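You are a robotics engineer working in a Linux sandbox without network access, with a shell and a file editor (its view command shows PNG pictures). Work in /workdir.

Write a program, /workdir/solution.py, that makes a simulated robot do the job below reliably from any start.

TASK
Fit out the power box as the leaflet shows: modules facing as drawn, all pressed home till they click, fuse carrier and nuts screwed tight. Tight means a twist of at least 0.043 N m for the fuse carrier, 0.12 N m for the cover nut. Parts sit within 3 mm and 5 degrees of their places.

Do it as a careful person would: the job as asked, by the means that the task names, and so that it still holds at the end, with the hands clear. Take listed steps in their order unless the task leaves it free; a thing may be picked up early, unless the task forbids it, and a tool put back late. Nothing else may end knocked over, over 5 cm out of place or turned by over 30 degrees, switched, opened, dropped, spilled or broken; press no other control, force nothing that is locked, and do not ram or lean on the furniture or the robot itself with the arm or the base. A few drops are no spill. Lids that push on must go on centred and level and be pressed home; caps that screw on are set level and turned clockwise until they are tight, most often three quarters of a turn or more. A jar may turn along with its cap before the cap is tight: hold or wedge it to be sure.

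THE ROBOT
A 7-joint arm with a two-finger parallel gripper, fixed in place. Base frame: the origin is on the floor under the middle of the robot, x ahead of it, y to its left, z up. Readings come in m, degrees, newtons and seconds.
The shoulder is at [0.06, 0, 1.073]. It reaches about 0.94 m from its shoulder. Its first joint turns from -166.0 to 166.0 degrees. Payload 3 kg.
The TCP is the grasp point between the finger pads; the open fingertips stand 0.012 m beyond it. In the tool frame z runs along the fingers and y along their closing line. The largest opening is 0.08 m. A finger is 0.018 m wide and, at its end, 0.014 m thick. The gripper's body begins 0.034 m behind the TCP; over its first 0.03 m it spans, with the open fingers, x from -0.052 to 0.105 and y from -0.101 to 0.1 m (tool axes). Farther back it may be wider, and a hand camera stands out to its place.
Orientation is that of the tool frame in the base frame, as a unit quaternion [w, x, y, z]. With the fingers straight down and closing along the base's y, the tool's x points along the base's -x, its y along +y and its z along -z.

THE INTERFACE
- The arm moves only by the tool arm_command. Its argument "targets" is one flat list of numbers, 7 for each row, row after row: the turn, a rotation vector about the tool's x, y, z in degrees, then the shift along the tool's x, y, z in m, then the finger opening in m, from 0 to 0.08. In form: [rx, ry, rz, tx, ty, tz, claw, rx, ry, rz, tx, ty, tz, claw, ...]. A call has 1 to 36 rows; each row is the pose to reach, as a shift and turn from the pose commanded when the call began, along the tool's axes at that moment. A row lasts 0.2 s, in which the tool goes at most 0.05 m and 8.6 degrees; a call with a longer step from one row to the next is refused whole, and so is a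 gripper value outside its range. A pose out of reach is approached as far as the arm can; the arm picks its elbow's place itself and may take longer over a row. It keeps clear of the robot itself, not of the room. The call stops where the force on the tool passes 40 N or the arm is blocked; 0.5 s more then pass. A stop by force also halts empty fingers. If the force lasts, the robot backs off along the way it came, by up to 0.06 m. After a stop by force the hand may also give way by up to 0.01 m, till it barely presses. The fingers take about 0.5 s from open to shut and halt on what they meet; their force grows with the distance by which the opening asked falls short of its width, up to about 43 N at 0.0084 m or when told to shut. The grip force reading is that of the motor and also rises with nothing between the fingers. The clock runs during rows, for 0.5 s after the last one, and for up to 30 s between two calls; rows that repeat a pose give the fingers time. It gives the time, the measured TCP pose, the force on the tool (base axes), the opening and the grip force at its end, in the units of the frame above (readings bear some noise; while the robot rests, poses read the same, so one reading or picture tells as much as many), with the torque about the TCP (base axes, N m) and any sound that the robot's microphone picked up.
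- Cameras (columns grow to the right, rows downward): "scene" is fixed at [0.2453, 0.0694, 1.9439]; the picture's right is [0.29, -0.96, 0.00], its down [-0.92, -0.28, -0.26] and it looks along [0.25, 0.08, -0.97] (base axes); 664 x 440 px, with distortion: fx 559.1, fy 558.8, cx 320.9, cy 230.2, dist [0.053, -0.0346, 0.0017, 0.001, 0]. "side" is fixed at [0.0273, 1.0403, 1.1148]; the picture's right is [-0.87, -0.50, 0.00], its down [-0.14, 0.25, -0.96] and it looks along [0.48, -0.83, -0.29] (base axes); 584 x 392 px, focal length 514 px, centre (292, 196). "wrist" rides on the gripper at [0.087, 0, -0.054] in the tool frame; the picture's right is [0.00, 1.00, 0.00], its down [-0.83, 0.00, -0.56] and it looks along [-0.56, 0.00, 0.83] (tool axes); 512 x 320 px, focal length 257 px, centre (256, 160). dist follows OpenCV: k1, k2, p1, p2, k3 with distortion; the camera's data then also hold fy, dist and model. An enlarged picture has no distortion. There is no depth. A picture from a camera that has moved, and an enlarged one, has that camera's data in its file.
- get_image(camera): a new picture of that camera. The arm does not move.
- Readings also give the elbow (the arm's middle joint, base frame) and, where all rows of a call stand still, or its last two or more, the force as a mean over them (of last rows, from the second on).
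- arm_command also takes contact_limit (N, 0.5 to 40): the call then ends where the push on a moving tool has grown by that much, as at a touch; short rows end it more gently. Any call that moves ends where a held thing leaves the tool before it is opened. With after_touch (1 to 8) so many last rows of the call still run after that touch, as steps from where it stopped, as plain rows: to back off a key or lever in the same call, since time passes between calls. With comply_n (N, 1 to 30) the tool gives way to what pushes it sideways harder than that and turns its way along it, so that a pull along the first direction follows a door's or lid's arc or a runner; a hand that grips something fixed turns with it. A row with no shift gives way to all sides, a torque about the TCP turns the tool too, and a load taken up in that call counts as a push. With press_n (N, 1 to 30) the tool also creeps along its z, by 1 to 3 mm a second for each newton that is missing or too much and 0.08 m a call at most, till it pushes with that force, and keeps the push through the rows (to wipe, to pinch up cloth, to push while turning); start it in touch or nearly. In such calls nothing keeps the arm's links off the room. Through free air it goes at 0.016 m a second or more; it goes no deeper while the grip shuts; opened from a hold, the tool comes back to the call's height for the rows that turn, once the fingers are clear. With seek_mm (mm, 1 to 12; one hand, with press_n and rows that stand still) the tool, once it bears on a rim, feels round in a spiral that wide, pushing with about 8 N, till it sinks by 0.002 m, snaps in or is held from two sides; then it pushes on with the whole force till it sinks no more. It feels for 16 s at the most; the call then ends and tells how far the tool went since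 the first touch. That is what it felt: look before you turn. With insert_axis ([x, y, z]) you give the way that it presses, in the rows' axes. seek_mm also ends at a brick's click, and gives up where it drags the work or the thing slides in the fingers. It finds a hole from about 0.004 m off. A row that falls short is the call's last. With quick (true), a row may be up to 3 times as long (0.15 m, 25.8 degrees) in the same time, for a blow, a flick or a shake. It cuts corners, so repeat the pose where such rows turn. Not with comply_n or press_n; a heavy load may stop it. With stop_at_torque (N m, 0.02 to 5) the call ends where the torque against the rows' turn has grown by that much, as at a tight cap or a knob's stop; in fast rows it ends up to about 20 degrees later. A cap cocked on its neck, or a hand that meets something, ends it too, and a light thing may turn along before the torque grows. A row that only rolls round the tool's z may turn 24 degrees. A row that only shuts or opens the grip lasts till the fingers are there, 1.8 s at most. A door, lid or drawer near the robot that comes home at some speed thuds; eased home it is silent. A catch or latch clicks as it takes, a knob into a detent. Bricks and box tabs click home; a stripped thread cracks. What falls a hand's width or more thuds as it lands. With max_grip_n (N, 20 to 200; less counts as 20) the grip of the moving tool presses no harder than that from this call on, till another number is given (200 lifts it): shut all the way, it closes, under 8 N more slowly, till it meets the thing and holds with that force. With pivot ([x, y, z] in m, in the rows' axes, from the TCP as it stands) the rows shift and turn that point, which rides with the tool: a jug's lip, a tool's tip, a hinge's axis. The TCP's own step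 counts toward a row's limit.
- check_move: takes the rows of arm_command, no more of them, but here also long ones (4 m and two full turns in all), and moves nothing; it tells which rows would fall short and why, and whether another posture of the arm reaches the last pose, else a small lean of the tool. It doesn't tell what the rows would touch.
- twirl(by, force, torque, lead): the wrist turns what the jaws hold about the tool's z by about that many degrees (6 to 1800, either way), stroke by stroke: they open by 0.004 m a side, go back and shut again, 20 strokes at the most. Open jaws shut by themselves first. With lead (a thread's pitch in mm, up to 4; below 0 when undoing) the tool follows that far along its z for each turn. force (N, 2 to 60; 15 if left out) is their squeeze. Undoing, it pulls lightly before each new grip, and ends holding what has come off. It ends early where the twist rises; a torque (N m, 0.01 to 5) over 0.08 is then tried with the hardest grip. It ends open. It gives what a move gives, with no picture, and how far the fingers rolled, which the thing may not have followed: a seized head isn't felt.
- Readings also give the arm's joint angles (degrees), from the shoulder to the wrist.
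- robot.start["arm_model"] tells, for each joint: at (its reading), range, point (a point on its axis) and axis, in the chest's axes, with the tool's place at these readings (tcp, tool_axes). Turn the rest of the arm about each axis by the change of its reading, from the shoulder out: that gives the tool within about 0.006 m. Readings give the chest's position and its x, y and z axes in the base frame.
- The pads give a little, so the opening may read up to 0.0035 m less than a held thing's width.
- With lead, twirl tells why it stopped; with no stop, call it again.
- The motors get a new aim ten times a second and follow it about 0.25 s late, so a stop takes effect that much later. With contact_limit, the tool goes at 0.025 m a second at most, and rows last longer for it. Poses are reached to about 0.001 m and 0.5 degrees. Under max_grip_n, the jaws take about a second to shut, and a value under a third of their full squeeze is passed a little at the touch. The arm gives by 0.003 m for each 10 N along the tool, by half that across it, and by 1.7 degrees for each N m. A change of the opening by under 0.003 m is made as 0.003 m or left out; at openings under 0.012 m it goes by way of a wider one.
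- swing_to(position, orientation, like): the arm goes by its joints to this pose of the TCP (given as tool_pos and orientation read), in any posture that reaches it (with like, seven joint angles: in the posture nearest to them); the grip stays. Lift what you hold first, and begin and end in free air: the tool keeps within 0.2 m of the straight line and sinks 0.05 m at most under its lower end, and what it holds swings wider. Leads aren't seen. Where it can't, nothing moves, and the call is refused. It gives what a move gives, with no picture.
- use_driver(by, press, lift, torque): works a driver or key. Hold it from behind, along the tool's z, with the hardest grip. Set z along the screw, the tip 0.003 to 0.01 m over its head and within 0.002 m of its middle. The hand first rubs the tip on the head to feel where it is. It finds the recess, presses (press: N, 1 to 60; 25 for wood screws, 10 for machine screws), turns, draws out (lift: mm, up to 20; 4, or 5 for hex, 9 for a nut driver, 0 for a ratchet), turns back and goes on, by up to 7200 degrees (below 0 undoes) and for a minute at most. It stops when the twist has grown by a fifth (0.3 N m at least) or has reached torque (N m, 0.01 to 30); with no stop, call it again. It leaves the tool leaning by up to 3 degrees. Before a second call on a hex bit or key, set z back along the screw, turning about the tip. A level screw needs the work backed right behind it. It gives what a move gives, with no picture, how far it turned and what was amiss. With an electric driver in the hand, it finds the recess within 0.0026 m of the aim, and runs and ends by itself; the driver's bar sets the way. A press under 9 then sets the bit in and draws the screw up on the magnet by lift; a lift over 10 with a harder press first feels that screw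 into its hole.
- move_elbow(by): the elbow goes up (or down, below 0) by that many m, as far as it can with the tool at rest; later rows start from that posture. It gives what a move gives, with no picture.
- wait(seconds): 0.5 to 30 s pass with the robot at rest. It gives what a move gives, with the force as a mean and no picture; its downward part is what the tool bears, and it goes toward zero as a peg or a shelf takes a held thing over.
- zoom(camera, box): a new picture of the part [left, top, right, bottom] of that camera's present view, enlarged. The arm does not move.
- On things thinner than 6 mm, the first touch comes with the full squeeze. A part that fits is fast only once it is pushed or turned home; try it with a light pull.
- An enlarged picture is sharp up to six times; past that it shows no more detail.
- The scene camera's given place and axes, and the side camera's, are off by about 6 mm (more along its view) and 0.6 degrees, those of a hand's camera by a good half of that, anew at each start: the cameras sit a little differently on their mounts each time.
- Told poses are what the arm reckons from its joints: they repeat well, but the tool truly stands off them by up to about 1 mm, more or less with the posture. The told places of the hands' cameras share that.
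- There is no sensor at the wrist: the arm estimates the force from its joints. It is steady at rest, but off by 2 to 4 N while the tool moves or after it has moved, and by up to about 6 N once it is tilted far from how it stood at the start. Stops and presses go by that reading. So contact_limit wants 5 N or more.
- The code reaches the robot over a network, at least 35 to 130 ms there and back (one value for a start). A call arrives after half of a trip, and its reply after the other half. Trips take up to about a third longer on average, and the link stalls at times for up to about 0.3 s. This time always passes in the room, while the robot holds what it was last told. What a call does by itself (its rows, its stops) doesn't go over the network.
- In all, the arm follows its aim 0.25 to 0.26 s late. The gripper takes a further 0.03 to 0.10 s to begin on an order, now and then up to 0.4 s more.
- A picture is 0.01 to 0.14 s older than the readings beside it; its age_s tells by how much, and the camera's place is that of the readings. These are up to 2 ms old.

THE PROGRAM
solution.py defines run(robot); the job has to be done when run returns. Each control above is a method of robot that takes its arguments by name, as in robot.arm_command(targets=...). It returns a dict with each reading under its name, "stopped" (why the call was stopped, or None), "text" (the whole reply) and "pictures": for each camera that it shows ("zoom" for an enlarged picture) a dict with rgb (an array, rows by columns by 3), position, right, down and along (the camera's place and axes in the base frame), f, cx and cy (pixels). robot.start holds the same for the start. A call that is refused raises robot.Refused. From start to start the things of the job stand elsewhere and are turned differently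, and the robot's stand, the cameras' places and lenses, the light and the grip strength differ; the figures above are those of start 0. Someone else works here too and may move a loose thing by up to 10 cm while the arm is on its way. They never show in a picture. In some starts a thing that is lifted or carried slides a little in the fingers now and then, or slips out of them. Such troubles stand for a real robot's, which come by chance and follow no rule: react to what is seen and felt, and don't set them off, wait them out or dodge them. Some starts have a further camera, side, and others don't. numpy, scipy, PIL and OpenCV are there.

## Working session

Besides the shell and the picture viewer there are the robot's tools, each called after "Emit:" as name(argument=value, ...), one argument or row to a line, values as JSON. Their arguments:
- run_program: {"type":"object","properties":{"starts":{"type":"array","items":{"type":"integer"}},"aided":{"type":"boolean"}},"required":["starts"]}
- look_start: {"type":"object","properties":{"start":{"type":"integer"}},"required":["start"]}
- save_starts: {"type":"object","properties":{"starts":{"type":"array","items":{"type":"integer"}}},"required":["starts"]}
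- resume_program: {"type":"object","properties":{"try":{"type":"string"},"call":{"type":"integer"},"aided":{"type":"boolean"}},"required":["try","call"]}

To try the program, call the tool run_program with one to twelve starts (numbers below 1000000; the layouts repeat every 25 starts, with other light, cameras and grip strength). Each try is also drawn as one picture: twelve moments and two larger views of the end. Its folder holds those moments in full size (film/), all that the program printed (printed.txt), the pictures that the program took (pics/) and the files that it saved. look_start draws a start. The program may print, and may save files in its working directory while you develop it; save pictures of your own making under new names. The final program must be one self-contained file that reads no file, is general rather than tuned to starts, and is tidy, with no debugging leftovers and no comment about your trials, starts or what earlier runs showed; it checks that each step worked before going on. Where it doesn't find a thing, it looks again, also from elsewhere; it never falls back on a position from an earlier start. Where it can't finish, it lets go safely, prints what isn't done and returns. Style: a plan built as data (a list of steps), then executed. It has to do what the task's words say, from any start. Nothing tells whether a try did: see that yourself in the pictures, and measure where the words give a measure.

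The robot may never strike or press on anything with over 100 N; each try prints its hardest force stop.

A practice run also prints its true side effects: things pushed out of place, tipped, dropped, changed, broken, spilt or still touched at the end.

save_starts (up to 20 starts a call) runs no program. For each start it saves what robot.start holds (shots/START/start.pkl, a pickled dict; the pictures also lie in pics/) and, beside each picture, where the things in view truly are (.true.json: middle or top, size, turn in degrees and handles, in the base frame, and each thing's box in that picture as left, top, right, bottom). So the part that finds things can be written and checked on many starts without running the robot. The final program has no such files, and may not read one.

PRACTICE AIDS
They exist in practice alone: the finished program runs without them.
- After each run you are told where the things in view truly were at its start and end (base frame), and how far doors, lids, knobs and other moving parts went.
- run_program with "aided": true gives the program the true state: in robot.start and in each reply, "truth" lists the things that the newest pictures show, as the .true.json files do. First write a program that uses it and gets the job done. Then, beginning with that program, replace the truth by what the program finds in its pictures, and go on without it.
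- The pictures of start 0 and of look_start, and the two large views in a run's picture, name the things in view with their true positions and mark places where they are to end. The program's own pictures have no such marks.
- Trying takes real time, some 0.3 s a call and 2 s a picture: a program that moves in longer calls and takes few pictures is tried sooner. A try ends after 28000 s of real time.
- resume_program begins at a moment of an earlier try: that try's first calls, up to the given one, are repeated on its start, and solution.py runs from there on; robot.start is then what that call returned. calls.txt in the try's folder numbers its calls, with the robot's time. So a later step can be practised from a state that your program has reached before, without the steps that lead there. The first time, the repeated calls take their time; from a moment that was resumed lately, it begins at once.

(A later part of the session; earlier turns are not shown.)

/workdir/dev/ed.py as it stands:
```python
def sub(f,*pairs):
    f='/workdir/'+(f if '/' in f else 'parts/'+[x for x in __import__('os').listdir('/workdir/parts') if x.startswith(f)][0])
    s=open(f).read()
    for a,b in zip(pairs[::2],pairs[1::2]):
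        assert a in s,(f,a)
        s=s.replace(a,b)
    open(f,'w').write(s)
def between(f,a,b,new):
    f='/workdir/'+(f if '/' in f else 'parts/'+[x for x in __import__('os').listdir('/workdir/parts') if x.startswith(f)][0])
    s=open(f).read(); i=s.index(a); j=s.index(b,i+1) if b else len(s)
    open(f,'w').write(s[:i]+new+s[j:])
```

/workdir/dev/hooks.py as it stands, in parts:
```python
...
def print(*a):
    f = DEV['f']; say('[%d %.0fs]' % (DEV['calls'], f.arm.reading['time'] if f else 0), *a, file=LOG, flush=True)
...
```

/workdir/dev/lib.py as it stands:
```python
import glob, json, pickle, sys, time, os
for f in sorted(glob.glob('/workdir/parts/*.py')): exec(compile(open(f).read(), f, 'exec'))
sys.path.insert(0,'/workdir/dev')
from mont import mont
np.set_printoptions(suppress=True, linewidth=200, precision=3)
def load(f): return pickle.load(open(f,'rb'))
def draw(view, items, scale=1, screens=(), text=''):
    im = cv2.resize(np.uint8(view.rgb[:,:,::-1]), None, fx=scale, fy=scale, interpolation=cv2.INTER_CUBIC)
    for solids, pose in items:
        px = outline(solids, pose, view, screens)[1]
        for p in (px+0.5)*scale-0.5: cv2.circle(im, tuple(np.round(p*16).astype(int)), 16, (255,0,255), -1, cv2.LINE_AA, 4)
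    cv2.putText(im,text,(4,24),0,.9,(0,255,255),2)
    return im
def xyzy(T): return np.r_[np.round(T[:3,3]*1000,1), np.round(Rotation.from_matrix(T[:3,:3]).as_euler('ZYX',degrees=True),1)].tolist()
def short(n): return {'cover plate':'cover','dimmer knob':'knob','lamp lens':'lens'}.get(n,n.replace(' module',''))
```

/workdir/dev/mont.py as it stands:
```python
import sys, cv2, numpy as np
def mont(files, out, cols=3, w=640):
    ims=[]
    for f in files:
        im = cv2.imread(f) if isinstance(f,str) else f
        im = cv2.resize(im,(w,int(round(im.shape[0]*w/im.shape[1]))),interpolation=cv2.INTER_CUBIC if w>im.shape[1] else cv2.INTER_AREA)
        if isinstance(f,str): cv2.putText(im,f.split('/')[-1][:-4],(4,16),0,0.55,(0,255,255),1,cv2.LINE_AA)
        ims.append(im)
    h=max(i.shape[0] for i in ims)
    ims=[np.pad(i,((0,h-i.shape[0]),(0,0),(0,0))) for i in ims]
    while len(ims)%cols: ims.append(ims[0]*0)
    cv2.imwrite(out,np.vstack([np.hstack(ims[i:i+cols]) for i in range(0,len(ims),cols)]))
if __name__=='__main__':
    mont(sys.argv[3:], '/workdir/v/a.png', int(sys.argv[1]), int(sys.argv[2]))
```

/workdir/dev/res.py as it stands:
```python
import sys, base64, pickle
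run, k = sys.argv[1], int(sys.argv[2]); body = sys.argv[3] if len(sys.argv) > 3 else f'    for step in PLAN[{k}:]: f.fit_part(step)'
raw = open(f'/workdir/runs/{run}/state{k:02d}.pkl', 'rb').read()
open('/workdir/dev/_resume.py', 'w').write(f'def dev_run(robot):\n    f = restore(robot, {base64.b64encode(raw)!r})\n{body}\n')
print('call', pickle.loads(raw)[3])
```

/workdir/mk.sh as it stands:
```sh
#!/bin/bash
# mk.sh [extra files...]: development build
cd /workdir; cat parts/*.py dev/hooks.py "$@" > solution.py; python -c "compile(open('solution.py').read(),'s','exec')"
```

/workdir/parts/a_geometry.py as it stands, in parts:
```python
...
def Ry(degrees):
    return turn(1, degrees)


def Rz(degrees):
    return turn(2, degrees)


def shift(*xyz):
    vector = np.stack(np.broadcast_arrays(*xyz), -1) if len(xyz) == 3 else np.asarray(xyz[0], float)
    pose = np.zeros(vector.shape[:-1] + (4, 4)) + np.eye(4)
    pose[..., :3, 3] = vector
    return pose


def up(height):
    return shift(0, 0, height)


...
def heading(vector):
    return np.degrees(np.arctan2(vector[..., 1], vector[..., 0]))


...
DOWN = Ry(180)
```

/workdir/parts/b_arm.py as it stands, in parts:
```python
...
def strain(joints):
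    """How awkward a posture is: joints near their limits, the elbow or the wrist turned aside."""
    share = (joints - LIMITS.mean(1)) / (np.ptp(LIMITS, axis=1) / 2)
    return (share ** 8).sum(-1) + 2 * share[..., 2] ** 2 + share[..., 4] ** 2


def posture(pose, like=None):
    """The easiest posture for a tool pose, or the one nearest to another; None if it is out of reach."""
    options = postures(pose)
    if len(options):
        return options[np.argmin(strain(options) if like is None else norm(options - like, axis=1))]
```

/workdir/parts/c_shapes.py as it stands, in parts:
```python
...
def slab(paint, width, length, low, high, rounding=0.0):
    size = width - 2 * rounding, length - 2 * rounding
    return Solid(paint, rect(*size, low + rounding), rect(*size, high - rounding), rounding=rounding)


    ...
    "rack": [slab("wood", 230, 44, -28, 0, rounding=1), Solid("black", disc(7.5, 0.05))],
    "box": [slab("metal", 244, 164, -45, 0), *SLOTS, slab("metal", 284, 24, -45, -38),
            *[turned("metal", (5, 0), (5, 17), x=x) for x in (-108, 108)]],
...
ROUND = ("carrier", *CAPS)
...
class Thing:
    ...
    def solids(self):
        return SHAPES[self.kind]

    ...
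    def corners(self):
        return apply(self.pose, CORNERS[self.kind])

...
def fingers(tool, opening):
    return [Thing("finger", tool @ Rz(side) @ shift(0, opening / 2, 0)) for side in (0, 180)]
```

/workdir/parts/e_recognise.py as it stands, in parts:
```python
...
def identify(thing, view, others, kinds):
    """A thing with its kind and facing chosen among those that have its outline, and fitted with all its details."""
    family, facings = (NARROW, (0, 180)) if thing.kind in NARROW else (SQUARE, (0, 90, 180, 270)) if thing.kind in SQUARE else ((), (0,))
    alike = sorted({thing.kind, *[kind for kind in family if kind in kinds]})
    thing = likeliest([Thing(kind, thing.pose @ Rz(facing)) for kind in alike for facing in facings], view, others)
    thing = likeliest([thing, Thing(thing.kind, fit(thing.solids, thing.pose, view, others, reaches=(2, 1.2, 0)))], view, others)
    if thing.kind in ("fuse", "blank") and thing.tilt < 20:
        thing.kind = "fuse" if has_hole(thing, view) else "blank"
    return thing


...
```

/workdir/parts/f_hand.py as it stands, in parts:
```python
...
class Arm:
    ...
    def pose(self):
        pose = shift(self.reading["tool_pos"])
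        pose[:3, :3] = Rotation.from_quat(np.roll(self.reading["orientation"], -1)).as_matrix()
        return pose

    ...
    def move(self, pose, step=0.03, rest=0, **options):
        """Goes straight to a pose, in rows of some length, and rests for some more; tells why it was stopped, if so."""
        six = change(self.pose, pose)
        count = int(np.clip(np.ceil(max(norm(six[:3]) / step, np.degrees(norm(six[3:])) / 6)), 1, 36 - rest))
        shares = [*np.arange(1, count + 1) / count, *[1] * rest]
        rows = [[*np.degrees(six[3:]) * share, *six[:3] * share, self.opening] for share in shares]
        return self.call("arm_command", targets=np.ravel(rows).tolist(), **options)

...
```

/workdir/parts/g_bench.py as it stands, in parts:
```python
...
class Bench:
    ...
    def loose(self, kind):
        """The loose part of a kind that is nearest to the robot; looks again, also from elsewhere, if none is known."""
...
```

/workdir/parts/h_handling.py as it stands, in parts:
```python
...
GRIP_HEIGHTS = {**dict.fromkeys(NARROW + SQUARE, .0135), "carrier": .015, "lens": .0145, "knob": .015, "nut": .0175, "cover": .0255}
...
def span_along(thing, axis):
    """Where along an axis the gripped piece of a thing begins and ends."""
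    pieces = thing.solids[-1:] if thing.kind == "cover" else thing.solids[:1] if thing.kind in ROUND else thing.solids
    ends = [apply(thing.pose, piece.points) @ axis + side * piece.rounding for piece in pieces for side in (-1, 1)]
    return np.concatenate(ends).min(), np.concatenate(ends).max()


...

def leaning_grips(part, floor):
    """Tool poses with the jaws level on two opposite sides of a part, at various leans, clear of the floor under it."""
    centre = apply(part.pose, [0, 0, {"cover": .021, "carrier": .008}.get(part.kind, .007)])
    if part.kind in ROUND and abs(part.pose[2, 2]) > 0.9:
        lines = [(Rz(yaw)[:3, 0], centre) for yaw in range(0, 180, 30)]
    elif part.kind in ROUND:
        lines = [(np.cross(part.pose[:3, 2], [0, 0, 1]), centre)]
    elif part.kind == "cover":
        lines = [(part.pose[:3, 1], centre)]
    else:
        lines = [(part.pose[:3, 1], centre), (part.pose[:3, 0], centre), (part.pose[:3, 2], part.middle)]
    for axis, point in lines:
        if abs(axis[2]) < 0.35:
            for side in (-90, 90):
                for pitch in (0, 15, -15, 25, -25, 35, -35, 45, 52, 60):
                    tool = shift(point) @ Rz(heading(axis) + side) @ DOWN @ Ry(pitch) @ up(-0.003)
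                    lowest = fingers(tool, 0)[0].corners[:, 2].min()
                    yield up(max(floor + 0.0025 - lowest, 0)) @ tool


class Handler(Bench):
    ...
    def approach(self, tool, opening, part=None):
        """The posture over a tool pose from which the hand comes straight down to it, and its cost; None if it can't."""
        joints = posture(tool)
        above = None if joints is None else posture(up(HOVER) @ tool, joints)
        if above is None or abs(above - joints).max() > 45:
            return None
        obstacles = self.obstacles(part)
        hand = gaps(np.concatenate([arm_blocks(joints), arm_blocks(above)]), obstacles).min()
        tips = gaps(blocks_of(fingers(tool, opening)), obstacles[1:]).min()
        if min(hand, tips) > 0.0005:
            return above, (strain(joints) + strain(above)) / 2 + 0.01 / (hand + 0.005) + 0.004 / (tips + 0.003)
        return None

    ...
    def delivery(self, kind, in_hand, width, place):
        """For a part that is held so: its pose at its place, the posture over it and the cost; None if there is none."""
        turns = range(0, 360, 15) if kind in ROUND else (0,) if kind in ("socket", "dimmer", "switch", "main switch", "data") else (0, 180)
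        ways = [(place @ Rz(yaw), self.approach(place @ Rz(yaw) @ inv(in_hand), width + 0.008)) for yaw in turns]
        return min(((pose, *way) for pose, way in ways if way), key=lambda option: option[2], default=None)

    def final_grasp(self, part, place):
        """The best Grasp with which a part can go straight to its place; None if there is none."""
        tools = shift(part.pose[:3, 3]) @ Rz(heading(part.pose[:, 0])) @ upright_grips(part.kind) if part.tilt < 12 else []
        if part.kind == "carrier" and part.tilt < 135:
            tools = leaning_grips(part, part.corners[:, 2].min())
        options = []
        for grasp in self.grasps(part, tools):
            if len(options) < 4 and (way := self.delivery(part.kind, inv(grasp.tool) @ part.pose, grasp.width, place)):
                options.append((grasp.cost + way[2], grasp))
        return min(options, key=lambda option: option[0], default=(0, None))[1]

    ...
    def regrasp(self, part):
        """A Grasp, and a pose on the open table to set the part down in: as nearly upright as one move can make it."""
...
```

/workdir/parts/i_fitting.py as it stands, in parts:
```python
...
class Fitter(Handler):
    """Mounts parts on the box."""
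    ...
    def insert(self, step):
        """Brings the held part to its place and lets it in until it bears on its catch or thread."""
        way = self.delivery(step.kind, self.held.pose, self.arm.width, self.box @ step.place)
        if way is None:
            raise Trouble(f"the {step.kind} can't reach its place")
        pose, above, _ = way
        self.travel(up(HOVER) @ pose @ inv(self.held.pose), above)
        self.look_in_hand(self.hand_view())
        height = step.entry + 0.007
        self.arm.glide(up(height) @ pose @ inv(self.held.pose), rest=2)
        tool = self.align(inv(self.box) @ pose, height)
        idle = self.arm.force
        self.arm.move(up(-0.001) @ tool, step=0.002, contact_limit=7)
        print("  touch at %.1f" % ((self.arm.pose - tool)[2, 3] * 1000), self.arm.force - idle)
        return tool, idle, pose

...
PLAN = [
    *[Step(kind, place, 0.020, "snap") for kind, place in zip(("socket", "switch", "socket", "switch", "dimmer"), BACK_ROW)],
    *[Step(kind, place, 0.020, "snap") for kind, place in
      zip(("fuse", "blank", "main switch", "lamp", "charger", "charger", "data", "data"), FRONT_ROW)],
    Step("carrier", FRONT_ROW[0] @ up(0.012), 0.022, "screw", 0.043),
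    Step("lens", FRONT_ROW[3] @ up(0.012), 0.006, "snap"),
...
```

Emit:
resume_program(
  try="014_start1",
  call=409,
)

```text
start 1: the program ran to its end; ended at 851 s after 152 calls; force stops 0; side effects: none; picture: runs/017_start1/film.png
truly, at the start (base frame, m): cover plate middle [0.13, -0.588, 0.753], turned -137.0 degrees; socket module middle [0.273, -0.208, 0.756], turned 96.0 degrees; switch module middle [0.478, -0.262, 0.75], turned -127.0 degrees; socket module middle [0.639, -0.176, 0.756], turned -61.0 degrees; switch module middle [0.415, -0.054, 0.75], turned -171.0 degrees; dimmer module middle [0.783, -0.262, 0.76], turned 115.0 degrees; fuse module middle [0.313, -0.128, 0.751], turned -160.0 degrees; blank module middle [0.587, -0.244, 0.75], turned 40.0 degrees; main switch module middle [0.588, -0.354, 0.75], turned -166.0 degrees; lamp module middle [0.517, -0.026, 0.751], turned -147.0 degrees; charger module middle [0.446, 0.027, 0.75], turned -152.0 degrees; charger module middle [0.701, -0.101, 0.75], turned -63.0 degrees; data module middle [0.722, 0.013, 0.75], turned 162.0 degrees; data module middle [0.554, -0.171, 0.75], turned -38.0 degrees; dimmer knob middle [0.042, -0.364, 0.776], turned 151.0 degrees; lamp lens middle [0.02, -0.404, 0.774], turned 151.0 degrees
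truly, at the end (base frame, m): cover plate middle [0.13, -0.588, 0.753], turned -137.0 degrees; socket module middle [0.425, -0.327, 0.781], turned -135.0 degrees; switch module middle [0.352, -0.401, 0.783], turned -135.0 degrees; socket module middle [0.376, -0.376, 0.781], turned -135.0 degrees; switch module middle [0.401, -0.352, 0.783], turned -135.0 degrees; dimmer module middle [0.327, -0.425, 0.786], turned -135.0 degrees; fuse module middle [0.378, -0.264, 0.781], turned 45.0 degrees; blank module middle [0.362, -0.281, 0.781], turned 45.0 degrees; main switch module middle [0.346, -0.297, 0.783], turned -135.0 degrees; lamp module middle [0.33, -0.313, 0.784], turned 45.0 degrees; charger module middle [0.313, -0.33, 0.781], turned 45.0 degrees; charger module middle [0.297, -0.346, 0.781], turned 45.0 degrees; data module middle [0.264, -0.378, 0.781], turned -135.0 degrees; data module middle [0.281, -0.362, 0.781], turned -135.0 degrees; dimmer knob middle [0.042, -0.364, 0.776], turned 151.0 degrees; lamp lens middle [0.02, -0.404, 0.774], turned 151.0 degrees
CRASH ^^^^^^^^^^^^^^^^^^^^^
  File "solution.py", line 1135, in fetch
    grasp, rest = self.regrasp(part)
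                  ~~~~~~~~~~~~^^^^^^
  File "solution.py", line 1064, in regrasp
    raise Trouble(f"there is no way to take the {part.kind}")
<run_path>.Trouble: there is no way to take the carrier
```

```bash
cd /workdir && sed -n '/STEP 13/,$p' runs/017_start1/log.txt | cut -c1-420 | head -90; grep -c . runs/017_start1/log.txt
```

```text
[561 851s] STEP 13 carrier real 263
[561 851s] Traceback (most recent call last):
  File "solution.py", line 1357, in run
    try: (dev_run if 'dev_run' in globals() else real_run)(robot)
         ~~~~~~~~~~~~~~~~~~~~~~~~~~~~~~~~~~~~~~~~~~~~~~~~~^^^^^^^
  File "solution.py", line 1363, in dev_run
    for step in PLAN[9:]: f.fit_part(step)
                          ~~~~~~~~~~^^^^^^
  File "solution.py", line 1294, in new
    r = old(self, *a, **k)
  File "solution.py", line 1242, in fit_part
    self.fetch(step.kind, self.box @ step.place)
    ~~~~~~~~~~^^^^^^^^^^^^^^^^^^^^^^^^^^^^^^^^^^
  File "solution.py", line 1135, in fetch
    grasp, rest = self.regrasp(part)
                  ~~~~~~~~~~~~^^^^^^
  File "solution.py", line 1064, in regrasp
    raise Trouble(f"there is no way to take the {part.kind}")
<run_path>.Trouble: there is no way to take the carrier

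[561 851s] END real 263
95
```

```bash
cd /workdir && grep 'carrier\|cover' runs/014_start1/log.txt | head; f=$(grep 'saw carrier' runs/014_start1/log.txt | head -1 | sed 's/^\[\([0-9]*\).*/\1/'); python dev/mont.py 2 800 runs/014_start1/o$(printf %04d $f)_saw.jpg $(ls runs/017_start1/film/*.png | tail -1); ls runs/017_start1/film/
```

```text
[16 20s]    saw cover 34802 [324.9, 13.3, -45.0, 177.5, -0.1, 0.1] 
[22 20s]    saw carrier 913 [153.5, -15.1, -37.3, -146.5, 89.8, -70.2] 
00_621s.png
01_654s.png
02_654s.png
03_691s.png
04_691s.png
05_730s.png
06_730s.png
07_769s.png
08_769s.png
09_814s.png
10_814s.png
11_851s.png
```

View /workdir/v/a.png

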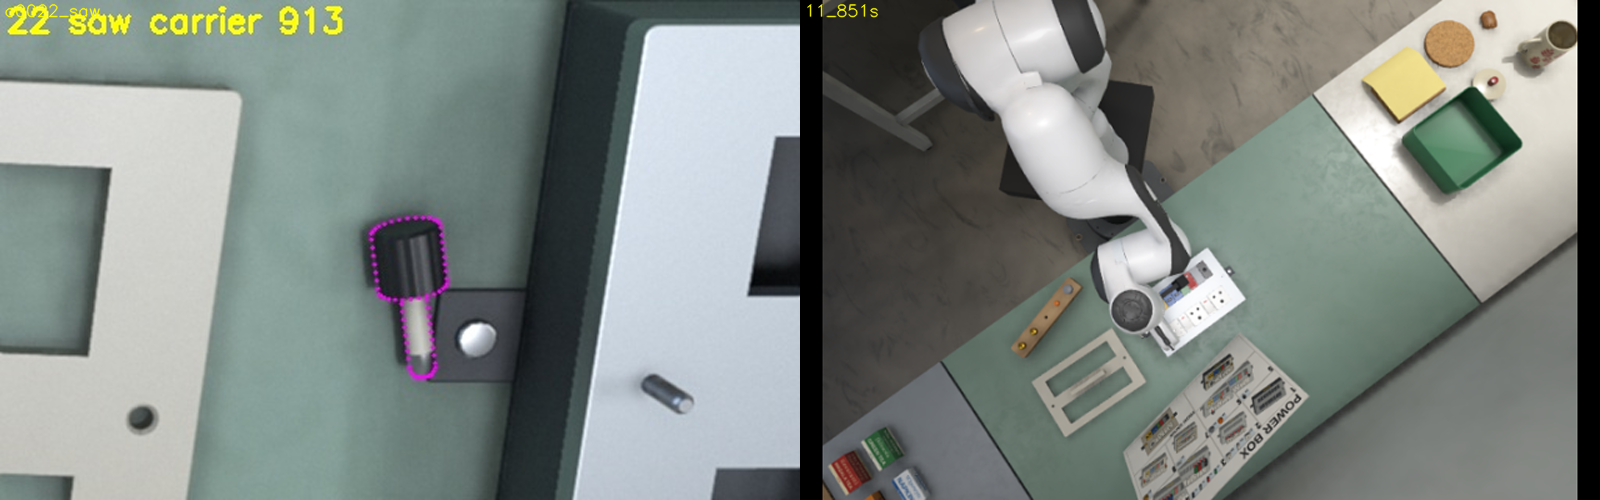

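```bash
cd /workdir && python - <<'E'
exec(open('/workdir/dev/ed.py').read())
sub('c','slab("metal", 284, 24, -45, -38),','slab("metal", 292, 24, -45, -42), slab("metal", 278, 10, -42, -39),')
sub('e','''    if thing.kind in ("fuse", "blank") and thing.tilt < 20:''','''    if thing.kind in ROUND and 25 < thing.tilt < 155:
        thing.pose = shift(thing.pose[:3, 3]) @ Rz(heading(thing.pose[:, 2])) @ Ry(thing.tilt)
    if thing.kind in ("fuse", "blank") and thing.tilt < 20:''')
sub('h','''thing.solids[-1:] if thing.kind == "cover" else thing.solids[:1] if thing.kind in ROUND else thing.solids''','''thing.solids[-1:] if thing.kind == "cover" else thing.solids''')
between('h','''    if part.kind in ROUND and abs(part.pose[2, 2]) > 0.9:''','    for axis, point in lines','''    lines = [(part.pose[:3, 1], centre)]
    if part.kind != "cover":
        lines += [(part.pose[:3, 0], centre), (part.pose[:3, 2], part.middle)]
    if part.kind in ROUND and not 25 < part.tilt < 155:
        lines += [((part.pose @ Rz(yaw))[:3, 0], centre) for yaw in (30, 60, 120, 150)]
''')
E
python dev/res.py 017_start1 13; ./mk.sh dev/_resume.py; cat > dev/t5.py <<'E'
exec(open('/workdir/dev/lib.py').read())
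class FakeArm:
    def __init__(s): s.pose=shift(.4,0,1)@DOWN; s.width=.08; s.joints=posture(s.pose)
def state(run,k):
    st,things,op,calls=load(f'/workdir/runs/{run}/state{k:02d}.pkl'); f=Fitter(FakeArm(),[]); f.__dict__.update(st); f.things=[Thing(**t) for t in things]; return f
def pitch(T): return round(np.degrees(np.arctan2(T[2,0],-T[2,2])))
if __name__=='__main__':
    f=state('017_start1',13); p=f.loose('carrier'); p.pose=shift(p.pose[:3,3])@Rz(heading(p.pose[:,2]))@Ry(p.tilt)
    t=time.time(); g,r=f.regrasp(p); print(g.width,g.opening,pitch(g.tool),g.cost,xyzy(inv(f.box)@r),time.time()-t)
    p.pose=r; t=time.time(); g=f.final_grasp(p,f.box@PLAN[13].place); print(g.width,pitch(g.tool),g.cost,time.time()-t)
E
python dev/t5.py
```

```text
call 561
0.03800325681494732 0.052003256814947316 25 2.720758595079732 [-247.3, -73.5, -37.0, -153.3, 89.8, 178.0] 0.5212421417236328Traceback (most recent call last):
  File "/workdir/dev/t5.py", line 10, in <module>
    p.pose=r; t=time.time(); g=f.final_grasp(p,f.box@PLAN[13].place); print(g.width,pitch(g.tool),g.cost,time.time()-t)
                                                                            ^^^^^^^
AttributeError: 'NoneType' object has no attribute 'width'
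```

```bash
cd /workdir && python - <<'E'
exec(open('/workdir/dev/ed.py').read())
sub('h','''        ways = [(place @ Rz(yaw), self.approach(place @ Rz(yaw) @ inv(in_hand), width + 0.008)) for yaw in turns]''',
'''        short = up(shortfall(kind, in_hand))
        ways = [(place @ Rz(yaw), self.approach(short @ place @ Rz(yaw) @ inv(in_hand), width + 0.008)) for yaw in turns]''',
'''def leaning_grips(''','''def shortfall(kind, in_hand):
    """How far over its seat a part that is held so has to stay, for the fingertips to go no lower than is right."""
    return max(GRIP_HEIGHTS[kind] - 0.013 - min(finger.corners[:, 2].min() for finger in fingers(inv(in_hand), 0.03)), 0)


def leaning_grips(''')
sub('i','''self.arm.move(up(-0.001) @ tool, step=0.002, contact_limit=7)''','''self.arm.move(up(shortfall(step.kind, self.held.pose) or -0.001) @ tool, step=0.002, contact_limit=7)''')
E
python dev/t5.py;  ./mk.sh dev/_resume.py
```

```text
0.03800325681494732 0.052003256814947316 25 2.720758595079732 [-247.3, -73.5, -37.0, -153.3, 89.8, 178.0] 0.5430707931518555
0.01600000000000007 -15 1.8540033154638604 1.3996663093566895
```

```bash
cd /workdir && python - <<'E'
exec(open('/workdir/dev/ed.py').read())
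sub('h','''            return above, (strain(joints) + strain(above)) / 2 + 0.01 / (hand + 0.005) + 0.004 / (tips + 0.003)''',
'''            return above, (strain(joints) + strain(above)) / 2 + 0.01 / (hand + 0.005) + 0.004 / (tips + 0.003) + 2 * (1 + tool[2, 2]) ** 2''',
'len(options) < 4 and','len(options) < 6 and')
E
python dev/t5.py;  ./mk.sh dev/_resume.py
```

```text
0.03800325681494732 0.052003256814947316 25 2.7383150566196717 [-247.3, -73.5, -37.0, -153.3, 89.8, 178.0] 0.5052976608276367
0.016000000000000014 35 1.7335220492215095 1.7425620555877686
```

Emit:
resume_program(
  try="017_start1",
  call=561,
)

```text
start 1: the program ran to its end; ended at 1245 s after 182 calls; force stops 0; side effects: none; picture: runs/018_start1/film.png
truly, at the start (base frame, m): cover plate middle [0.13, -0.588, 0.753], turned -137.0 degrees; socket module middle [0.273, -0.208, 0.756], turned 96.0 degrees; switch module middle [0.478, -0.262, 0.75], turned -127.0 degrees; socket module middle [0.639, -0.176, 0.756], turned -61.0 degrees; switch module middle [0.415, -0.054, 0.75], turned -171.0 degrees; dimmer module middle [0.783, -0.262, 0.76], turned 115.0 degrees; fuse module middle [0.313, -0.128, 0.751], turned -160.0 degrees; blank module middle [0.587, -0.244, 0.75], turned 40.0 degrees; main switch module middle [0.588, -0.354, 0.75], turned -166.0 degrees; lamp module middle [0.517, -0.026, 0.751], turned -147.0 degrees; charger module middle [0.446, 0.027, 0.75], turned -152.0 degrees; charger module middle [0.701, -0.101, 0.75], turned -63.0 degrees; data module middle [0.722, 0.013, 0.75], turned 162.0 degrees; data module middle [0.554, -0.171, 0.75], turned -38.0 degrees; dimmer knob middle [0.042, -0.364, 0.776], turned 151.0 degrees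; lamp lens middle [0.02, -0.404, 0.774], turned 151.0 degrees
truly, at the end (base frame, m): cover plate middle [0.342, -0.342, 0.816], turned -138.0 degrees; socket module middle [0.425, -0.327, 0.781], turned -135.0 degrees; switch module middle [0.352, -0.401, 0.783], turned -135.0 degrees; socket module middle [0.376, -0.376, 0.781], turned -135.0 degrees; switch module middle [0.401, -0.352, 0.783], turned -135.0 degrees; dimmer module middle [0.327, -0.425, 0.786], turned -135.0 degrees; fuse module middle [0.378, -0.264, 0.781], turned 45.0 degrees; blank module middle [0.362, -0.281, 0.781], turned 45.0 degrees; main switch module middle [0.346, -0.297, 0.783], turned -135.0 degrees; lamp module middle [0.33, -0.313, 0.784], turned 45.0 degrees; charger module middle [0.313, -0.33, 0.781], turned 45.0 degrees; charger module middle [0.297, -0.346, 0.781], turned 45.0 degrees; data module middle [0.264, -0.378, 0.781], turned -135.0 degrees; data module middle [0.281, -0.362, 0.781], turned -135.0 degrees; dimmer knob middle [0.327, -0.425, 0.805], turned 159.0 degrees; lamp lens middle [0.329, -0.314, 0.805], turned -70.0 degrees
```

```bash
cd /workdir && cat runs/018_start1/log.txt | sed "s/'chest position.*//; s/'text'.*'time'/'time'/" | cut -c1-330 | head -90
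```

```text
[561 851s] STEP 13 carrier real 223
[563 855s]    saw carrier 696 [152.1, -13.1, -37.4, -145.2, 89.8, -69.0] 
[567 863s]   picked carrier width 36.7 of 38.0 pitch 25 cost 1.4
[569 866s]    in hand [-11.7, 0.5, -2.1, -115.5, -0.3, -89.9] moved [-1.1  0.9  1.8] [ 0.1 -0.4  0. ] gain 49
[573 872s]   set down [-247.3, -73.5, -37.0, -153.3, 89.8, 178.0] pitch 25
[574 872s]    saw carrier 878 [-248.2, -71.8, -37.0, -154.9, 89.9, 176.5] 
[575 876s]      odd swing [-18.1  15.2   2.  132.6  -0.8  57.4   0.2] [-39.9  11.4  12.7 143.2  48.4  44.7  38. ] [-37.3  11.2  10.1 143.3  49.2  45.   37.6] 4.1
[576 876s]    saw carrier 788 [-247.9, -71.8, -36.9, -152.8, 89.8, 178.2] 
[580 885s]   picked carrier width 14.7 of 16.0 pitch 35 cost 0.7
[585 895s]    in hand [-10.4, -0.4, 9.5, -179.4, 52.5, -179.3] moved [-0.8  0.5  0.8] [-0.1 -2.4  0.2] gain 47
[587 896s]    in hand [-11.4, -0.5, 9.5, -179.4, 52.8, -179.2] moved [-0.5  0.   0.7] [-0.   0.3  0. ] gain 52
[588 896s]    box seen [-0.6, 0.7, 0.0, 0.0, -0.2, -0.1]
[590 898s]    in hand [-11.5, -0.4, 9.2, -179.2, 53.2, -179.0] moved [-0.4 -0.1 -0.1] [-0.1  0.4  0.1] gain 43
[591 898s]    box seen [-0.7, 0.7, 0.2, 0.1, -0.2, -0.1]
[592 900s]   touch at 22.1 [-0.6  0.6  1.7]
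[605 920s]   pressed -6.1 [0.  0.5 0.1] 
[606 922s]   twirled -6.1 [ 0.2  0.5 -0.1] {'stopped': 'the jaws are shut, and hold nothing', 'time': 921.8, 'tool_pos': [0.3778, -0.2642, 0.8281], 'orientation': [-0.001, 0.708, 0.707, 0.0], 'wrist_force': [-0.4, -1.0, 0.3], 'mean force': [-0.54, -1.0, 0.34], 'wrist_torque': [0.05, -0.19, 0.38], 'width': 0.0, 'grip_force': 39.9
[608 924s]   twirled -6.1 [ 0.2  0.5 -0.2] {'stopped': 'the jaws are shut, and hold nothing', 'time': 924.1, 'tool_pos': [0.3778, -0.2642, 0.8281], 'orientation': [-0.001, 0.708, 0.707, 0.0], 'wrist_force': [-0.4, -1.0, 0.2], 'mean force': [-0.52, -1.0, 0.35], 'wrist_torque': [0.05, -0.19, 0.39], 'width': 0.0, 'grip_force': 39.9
[610 926s]   twirled -6.1 [ 0.1  0.5 -0.1] {'stopped': 'the jaws are shut, and hold nothing', 'time': 926.4, 'tool_pos': [0.3778, -0.2642, 0.8281], 'orientation': [-0.001, 0.708, 0.707, 0.0], 'wrist_force': [-0.5, -1.0, 0.3], 'mean force': [-0.52, -1.01, 0.34], 'wrist_torque': [0.06, -0.19, 0.39], 'width': 0.0, 'grip_force': 40.
[614 929s] STEP 14 lens real 306
[615 932s]      odd swing [-38.1  -8.2  -1.6 153.   -0.4  35.3  50.7] [-80.9  -1.1 -15.1 155.2  -0.7  25.9  -5.5] [-72.4  -1.1 -23.7 155.1  -1.2  26.1  -5.2] 2.7
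[616 932s]    saw lens 789 [270.1, -193.9, -17.2, 134.8, -0.0, 0.2] 
[620 939s]   picked lens width 12.4 of 13.8 pitch -0 cost 1.2
[622 942s]    in hand [-0.7, 4.2, 18.6, 89.6, 0.1, 179.9] moved [-5.   0.7  3.4] [ 0.1 -0.1  0. ] gain 31
[624 944s]    in hand [-0.8, 2.8, 17.0, 89.6, 0.5, 180.0] moved [ 1.5  0.1 -1.6] [-0.1  0.4 -0. ] gain 28
[625 944s]    box seen [-1.1, 0.8, -0.1, 0.1, 0.1, -0.0]
[627 946s]    in hand [-0.8, 2.7, 17.5, 89.6, 0.4, -179.9] moved [ 0.1 -0.   0.5] [-0.1 -0.1 -0. ] gain 24
[628 946s]    box seen [-1.3, 0.8, -0.2, 0.1, 0.0, -0.0]
[629 948s]   touch at 4.0 [0.9 0.  0.7]
[630 950s]   press 15 3.8 [-1.9  3.1 14.3] 
[631 952s]   press 22 2.1 [-3.2  1.5 20.7] 
[632 954s]   press 30 -1.2 [-10.8   0.9  29.1] 
[633 956s]   more -1.3 [-11.3   1.6  31.6] 
[634 956s]   more -2.9 [-11.5   2.   29.8] 
[635 958s]   more -3.0 [-11.9   1.5  31.4] 
[636 959s]   more -4.3 [-11.7   2.1  31.1] 
[641 964s] STEP 15 knob real 358
[643 966s]    saw knob 885 [227.8, -206.6, -16.2, 136.3, -0.1, 0.2] 
[647 973s]   picked knob width 21.4 of 23.8 pitch -0 cost 1.1
[649 976s]    in hand [-0.2, -1.1, 16.2, -135.2, -1.2, 179.6] moved [-0.7  0.6  1.4] [ 0.3 -1.4 -0. ] gain 43
[651 978s]    in hand [-0.6, -1.3, 16.6, -135.2, -1.1, 179.6] moved [-0.4 -0.2  0.3] [-0.   0.2  0. ] gain 39
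[652 978s]    box seen [-0.7, 0.4, -0.3, -0.1, 0.0, 0.0]
[654 980s]    in hand [-0.5, -1.6, 16.8, -135.2, -1.6, 179.6] moved [-0.1  0.3  0.2] [ 0.  -0.5 -0. ] gain 39
[655 980s]    box seen [-0.4, 0.1, -0.3, -0.1, 0.0, 0.0]
[656 983s]   touch at 7.3 [-0.8  0.  -0.2]
[657 985s]   press 15 0.7 [-1.3  9.  15.4] 
[658 987s]      > arm_command  | snap
[658 987s]   press 22 -0.1 [-2.6  9.9 20. ] snap
[663 992s] STEP 16 cover real 401
[665 994s]    saw cover 14589 [324.1, 13.9, -46.0, 177.6, -0.1, 0.1] 
[669 1004s]   picked cover width 11.3 of 12.0 pitch -0 cost 0.2
[671 1006s]    in hand [-0.3, -0.4, 25.6, 179.8, 0.2, 179.5] moved [-0.9  0.3 -0.3] [ 0.2  0.3 -0.1] gain 280
[673 1008s]    in hand [-0.3, -0.7, 25.6, 179.8, 0.1, 179.5] moved [-0.   0.3 -0. ] [ 0.1 -0.1  0. ] gain 306
[674 1008s]    box seen [-0.0, 0.0, -0.0, 0.0, 0.0, -0.0]
[675 1010s]   touch at 19.9 [1.3 0.  1.7]
[678 1013s] STEP 17 nut real 429
[680 1016s]    saw nut 1103 [357.5, -170.5, -17.3, 135.4, -0.1, 0.1] 
[684 1024s]   picked nut width 15.8 of 17.8 pitch -0 cost 0.8
[686 1029s]      odd swing [-70.5   5.4   2.1 142.8  -0.2  31.8 -69.1] [-36.6   1.3  -0.1 145.9  -0.1  32.8   8. ] [-49.7   1.4  12.8 145.7  -0.7  33.2   8.1] 2.7
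[686 1029s]      odd swing [ -95.6    9.3   -4.3  139.8    1.3   30.9 -146.7] [-36.6   1.3  -0.1 145.9  -0.1  32.8   8. ] [-49.7   1.4  12.8 145.7  -0.7  33.2   8.1] 5.4
[687 1029s]    in hand [-0.4, -0.9, 19.1, -134.8, 0.2, 179.9] moved [-1.4  0.3  1. ] [ 0.1  0.3 -0. ] gain 35
[689 1031s]    in hand [-0.3, -0.4, 18.9, -134.8, -0.2, 179.9] moved [ 0.4 -0.3 -0.2] [-0.1 -0.4  0. ] gain 26
[690 1031s]    box seen [-0.5, 1.5, 0.3, 0.2, 0.0, -0.0]
[692 1033s]    in hand [-0.1, -0.6, 19.1, -134.8, -0.3, 179.9] moved [0.  0.3 0.2] [ 0.  -0.1  0. ] gain 24
[693 1033s]    box seen [-1.0, 1.1, 0.5, 0.1, 0.0, -0.1]
[695 1034s]    in hand [-0.2, -0.7, 18.8, -134.8, -0.2, 179.9] moved [-0.1 -0.  -0.2] [0.  0.1 0. ] gain 26
[696 1034s]    box seen [-1.4, -0.4, 1.0, 0.2, 0.0, -0.0]
[698 1036s]    in hand [-0.2, -0.7, 19.1, -134.8, -0.3, 179.9] moved [-0.1 -0.   0.3] [ 0.  -0.1  0. ] gain 26
[699 1036s]    box seen [-1.1, 0.9, 0.6, 0.1, 0.0, -0.0]
[701 1040s]   touch at 4.8 [-0.2  1.5 -0.4]
[702 1042s]   pressed 4.6 [2.1 0.5 2.1] 
[703 1059s]   twirled 3.8 [-1.1  1.2 -1.4] {'stopped': 'the grip shut on nothing', 'time': 1058.8, 'tool_pos': [0.4245, -0.2727, 0.8172], 'orientation': [0.002, 0.335, 0.942, 0.004], 'wrist_force': [-0.7, 0.2, 0.8], 'mean force': [-0.68, 0.19, 0.85], 'wrist_torque': [0.02, -0.07, 0.11], 'width': 0.0, 'grip_force': 15.8, 'joint a
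[705 1061s]   twirled 3.8 [-1.3  1.1 -1.5] {'stopped': 'the jaws are shut, and hold nothing', 'time': 1061.0, 'tool_pos': [0.4245, -0.2727, 0.8172], 'orientation': [0.002, 0.335, 0.942, 0.004], 'wrist_force': [-0.9, 0.1, 0.7], 'mean force': [-0.89, 0.06, 0.78], 'wrist_torque': [0.02, -0.07, 0.11], 'width': 0.0, 'grip_force': 16.
[707 1063s]   twirled 3.8 [-1.3  1.1 -1.3] {'stopped': 'the jaws are shut, and hold nothing', 'time': 1063.4, 'tool_pos': [0.4245, -0.2727, 0.8172], 'orientation': [0.002, 0.335, 0.942, 0.004], 'wrist_force': [-0.9, 0.1, 0.9], 'mean force': [-0.89, 0.06, 0.77], 'wrist_torque': [0.02, -0.08, 0.11], 'width': 0.0, 'grip_force': 16.
[711 1066s] STEP 18 nut real 533
[713 1069s]    saw nut 1145 [400.6, -158.6, -17.6, 135.3, -0.1, 0.2] 
[717 1077s]   picked nut width 15.5 of 17.8 pitch -0 cost 0.7
[719 1079s]    in hand [-1.0, 1.2, 18.1, 135.0, 0.4, 179.9] moved [-1.9 -0.2  0.6] [0.  0.3 0. ] gain 35
[721 1081s]    in hand [-1.8, 1.1, 18.6, 135.0, 0.7, 179.7] moved [-0.5  0.7  0.5] [0.1 0.3 0. ] gain 28
[722 1081s]    box seen [-0.8, 1.0, 0.1, 0.1, -0.1, -0.0]
[724 1083s]    in hand [-1.9, 1.0, 18.7, 135.0, 0.6, 179.7] moved [-0.   0.1  0.1] [ 0.  -0.1  0. ] gain 30
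[725 1083s]    box seen [-0.9, 0.8, 0.1, 0.1, -0.0, -0.0]
[727 1084s]    in hand [-2.5, 1.5, 19.4, 135.0, -0.4, 179.8] moved [-0.8  0.1  0.7] [-0. -1. -0.] gain 32
[728 1084s]    box seen [-1.0, 0.7, 0.1, 0.1, -0.0, -0.0]
[730 1086s]    in hand [-1.9, 1.3, 19.1, 135.0, 0.2, 179.8] moved [ 0.5 -0.3 -0.3] [-0.   0.6  0. ] gain 31
[731 1086s]    box seen [-1.0, 0.5, -0.0, 0.1, -0.1, -0.0]
[732 1088s]   touch at 16.9 [ 0.7  0.9 -4.4]
[733 1090s]   pressed 16.6 [ 1.3  1.6 -3.9] 
[734 1138s]   twirled 20.8 [-0.3  2.1 -7.6] {'stopped': None, 'time': 1138.2, 'tool_pos': [0.2716, -0.4204, 0.8342], 'orientation': [-0.008, 0.384, 0.923, 0.002], 'wrist_force': [-0.4, -0.2, 0.3], 'mean force': [-0.36, -0.18, 0.3], 'wrist_torque': [0.04, -0.2, 0.01], 'width': 0.0258, 'grip_force': 0.0, 'joint angles': [-41.3, 14
[736 1187s]   twirled 23.3 [ 0.4  1.8 -8. ] {'stopped': None, 'time': 1187.4, 'tool_pos': [0.2733, -0.4178, 0.8367], 'orientation': [-0.006, 0.391, 0.92, 0.004], 'wrist_force': [0.3, -0.5, -0.1], 'mean force': [0.24, -0.4, -0.14], 'wrist_torque': [0.12, -0.1, 0.04], 'width': 0.0256, 'grip_force': 0.0, 'joint angles': [-39.0, 14.
```

```bash
cd /workdir/runs/018_start1 && cat > /workdir/dev/px.py <<'E'
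import sys,pickle,cv2
for n in sys.argv[1:]: cv2.imwrite(f'x{n}.jpg',pickle.load(open(f'p{int(n):04d}.pkl','rb'))['rgb'][:,:,::-1])
E
ls p059*.pkl p060*.pkl p063*.pkl p064*.pkl p067*.pkl| tr '\n' ' '; python /workdir/dev/px.py 590 599 601 604 613 627 640 654 662 677 698; python /workdir/dev/mont.py 4 480 o0590_hand.jpg x599.jpg x601.jpg x613.jpg o0627_hand.jpg x640.jpg o0654_hand.jpg x662.jpg o0673_hand.jpg x677.jpg o0698_hand.jpg o0724_hand.jpg
```

```text
p0590.pkl p0591.pkl p0599.pkl p0601.pkl p0604.pkl p0607.pkl p0609.pkl p0641.pkl p0643.pkl p0649.pkl p0671.pkl p0673.pkl p0674.pkl p0678.pkl ls: cannot access 'p063*.pkl': No such file or directory
Traceback (most recent call last):
  File "/workdir/dev/px.py", line 2, in <module>
    for n in sys.argv[1:]: cv2.imwrite(f'x{n}.jpg',pickle.load(open(f'p{int(n):04d}.pkl','rb'))['rgb'][:,:,::-1])
                                                               ~~~~^^^^^^^^^^^^^^^^^^^^^^^^^^^
FileNotFoundError: [Errno 2] No such file or directory: 'p0613.pkl'
[ WARN:0@0.016] global loadsave.cpp:275 findDecoder imread_('x613.jpg'): can't open/read file: check file path/integrity
Traceback (most recent call last):
  File "/workdir/dev/mont.py", line 14, in <module>
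    mont(sys.argv[3:], '/workdir/v/a.png', int(sys.argv[1]), int(sys.argv[2]))
    ~~~~^^^^^^^^^^^^^^^^^^^^^^^^^^^^^^^^^^^^^^^^^^^^^^^^^^^^^^^^^^^^^^^^^^^^^^
  File "/workdir/dev/mont.py", line 6, in mont
    im = cv2.resize(im,(w,int(round(im.shape[0]*w/im.shape[1]))),interpolation=cv2.INTER_CUBIC if w>im.shape[1] else cv2.INTER_AREA)
                                    ^^^^^^^^
AttributeError: 'NoneType' object has no attribute 'shape'
```

View /workdir/v/a.png

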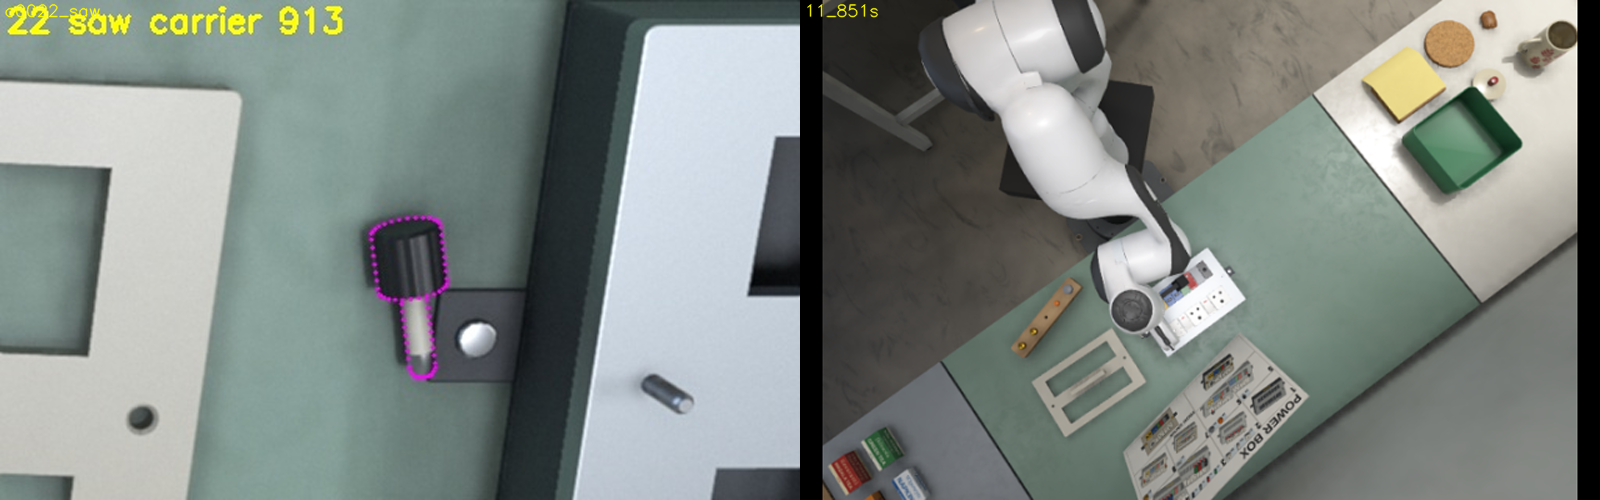

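```bash
cd /workdir/runs/018_start1 && python /workdir/dev/px.py 590 599 601 604 614 641 663 678 ; python /workdir/dev/mont.py 4 480 o0590_hand.jpg x599.jpg x601.jpg x614.jpg o0627_hand.jpg x641.jpg o0654_hand.jpg x663.jpg o0673_hand.jpg x678.jpg o0698_hand.jpg o0724_hand.jpg
```

```text
(no output)
```

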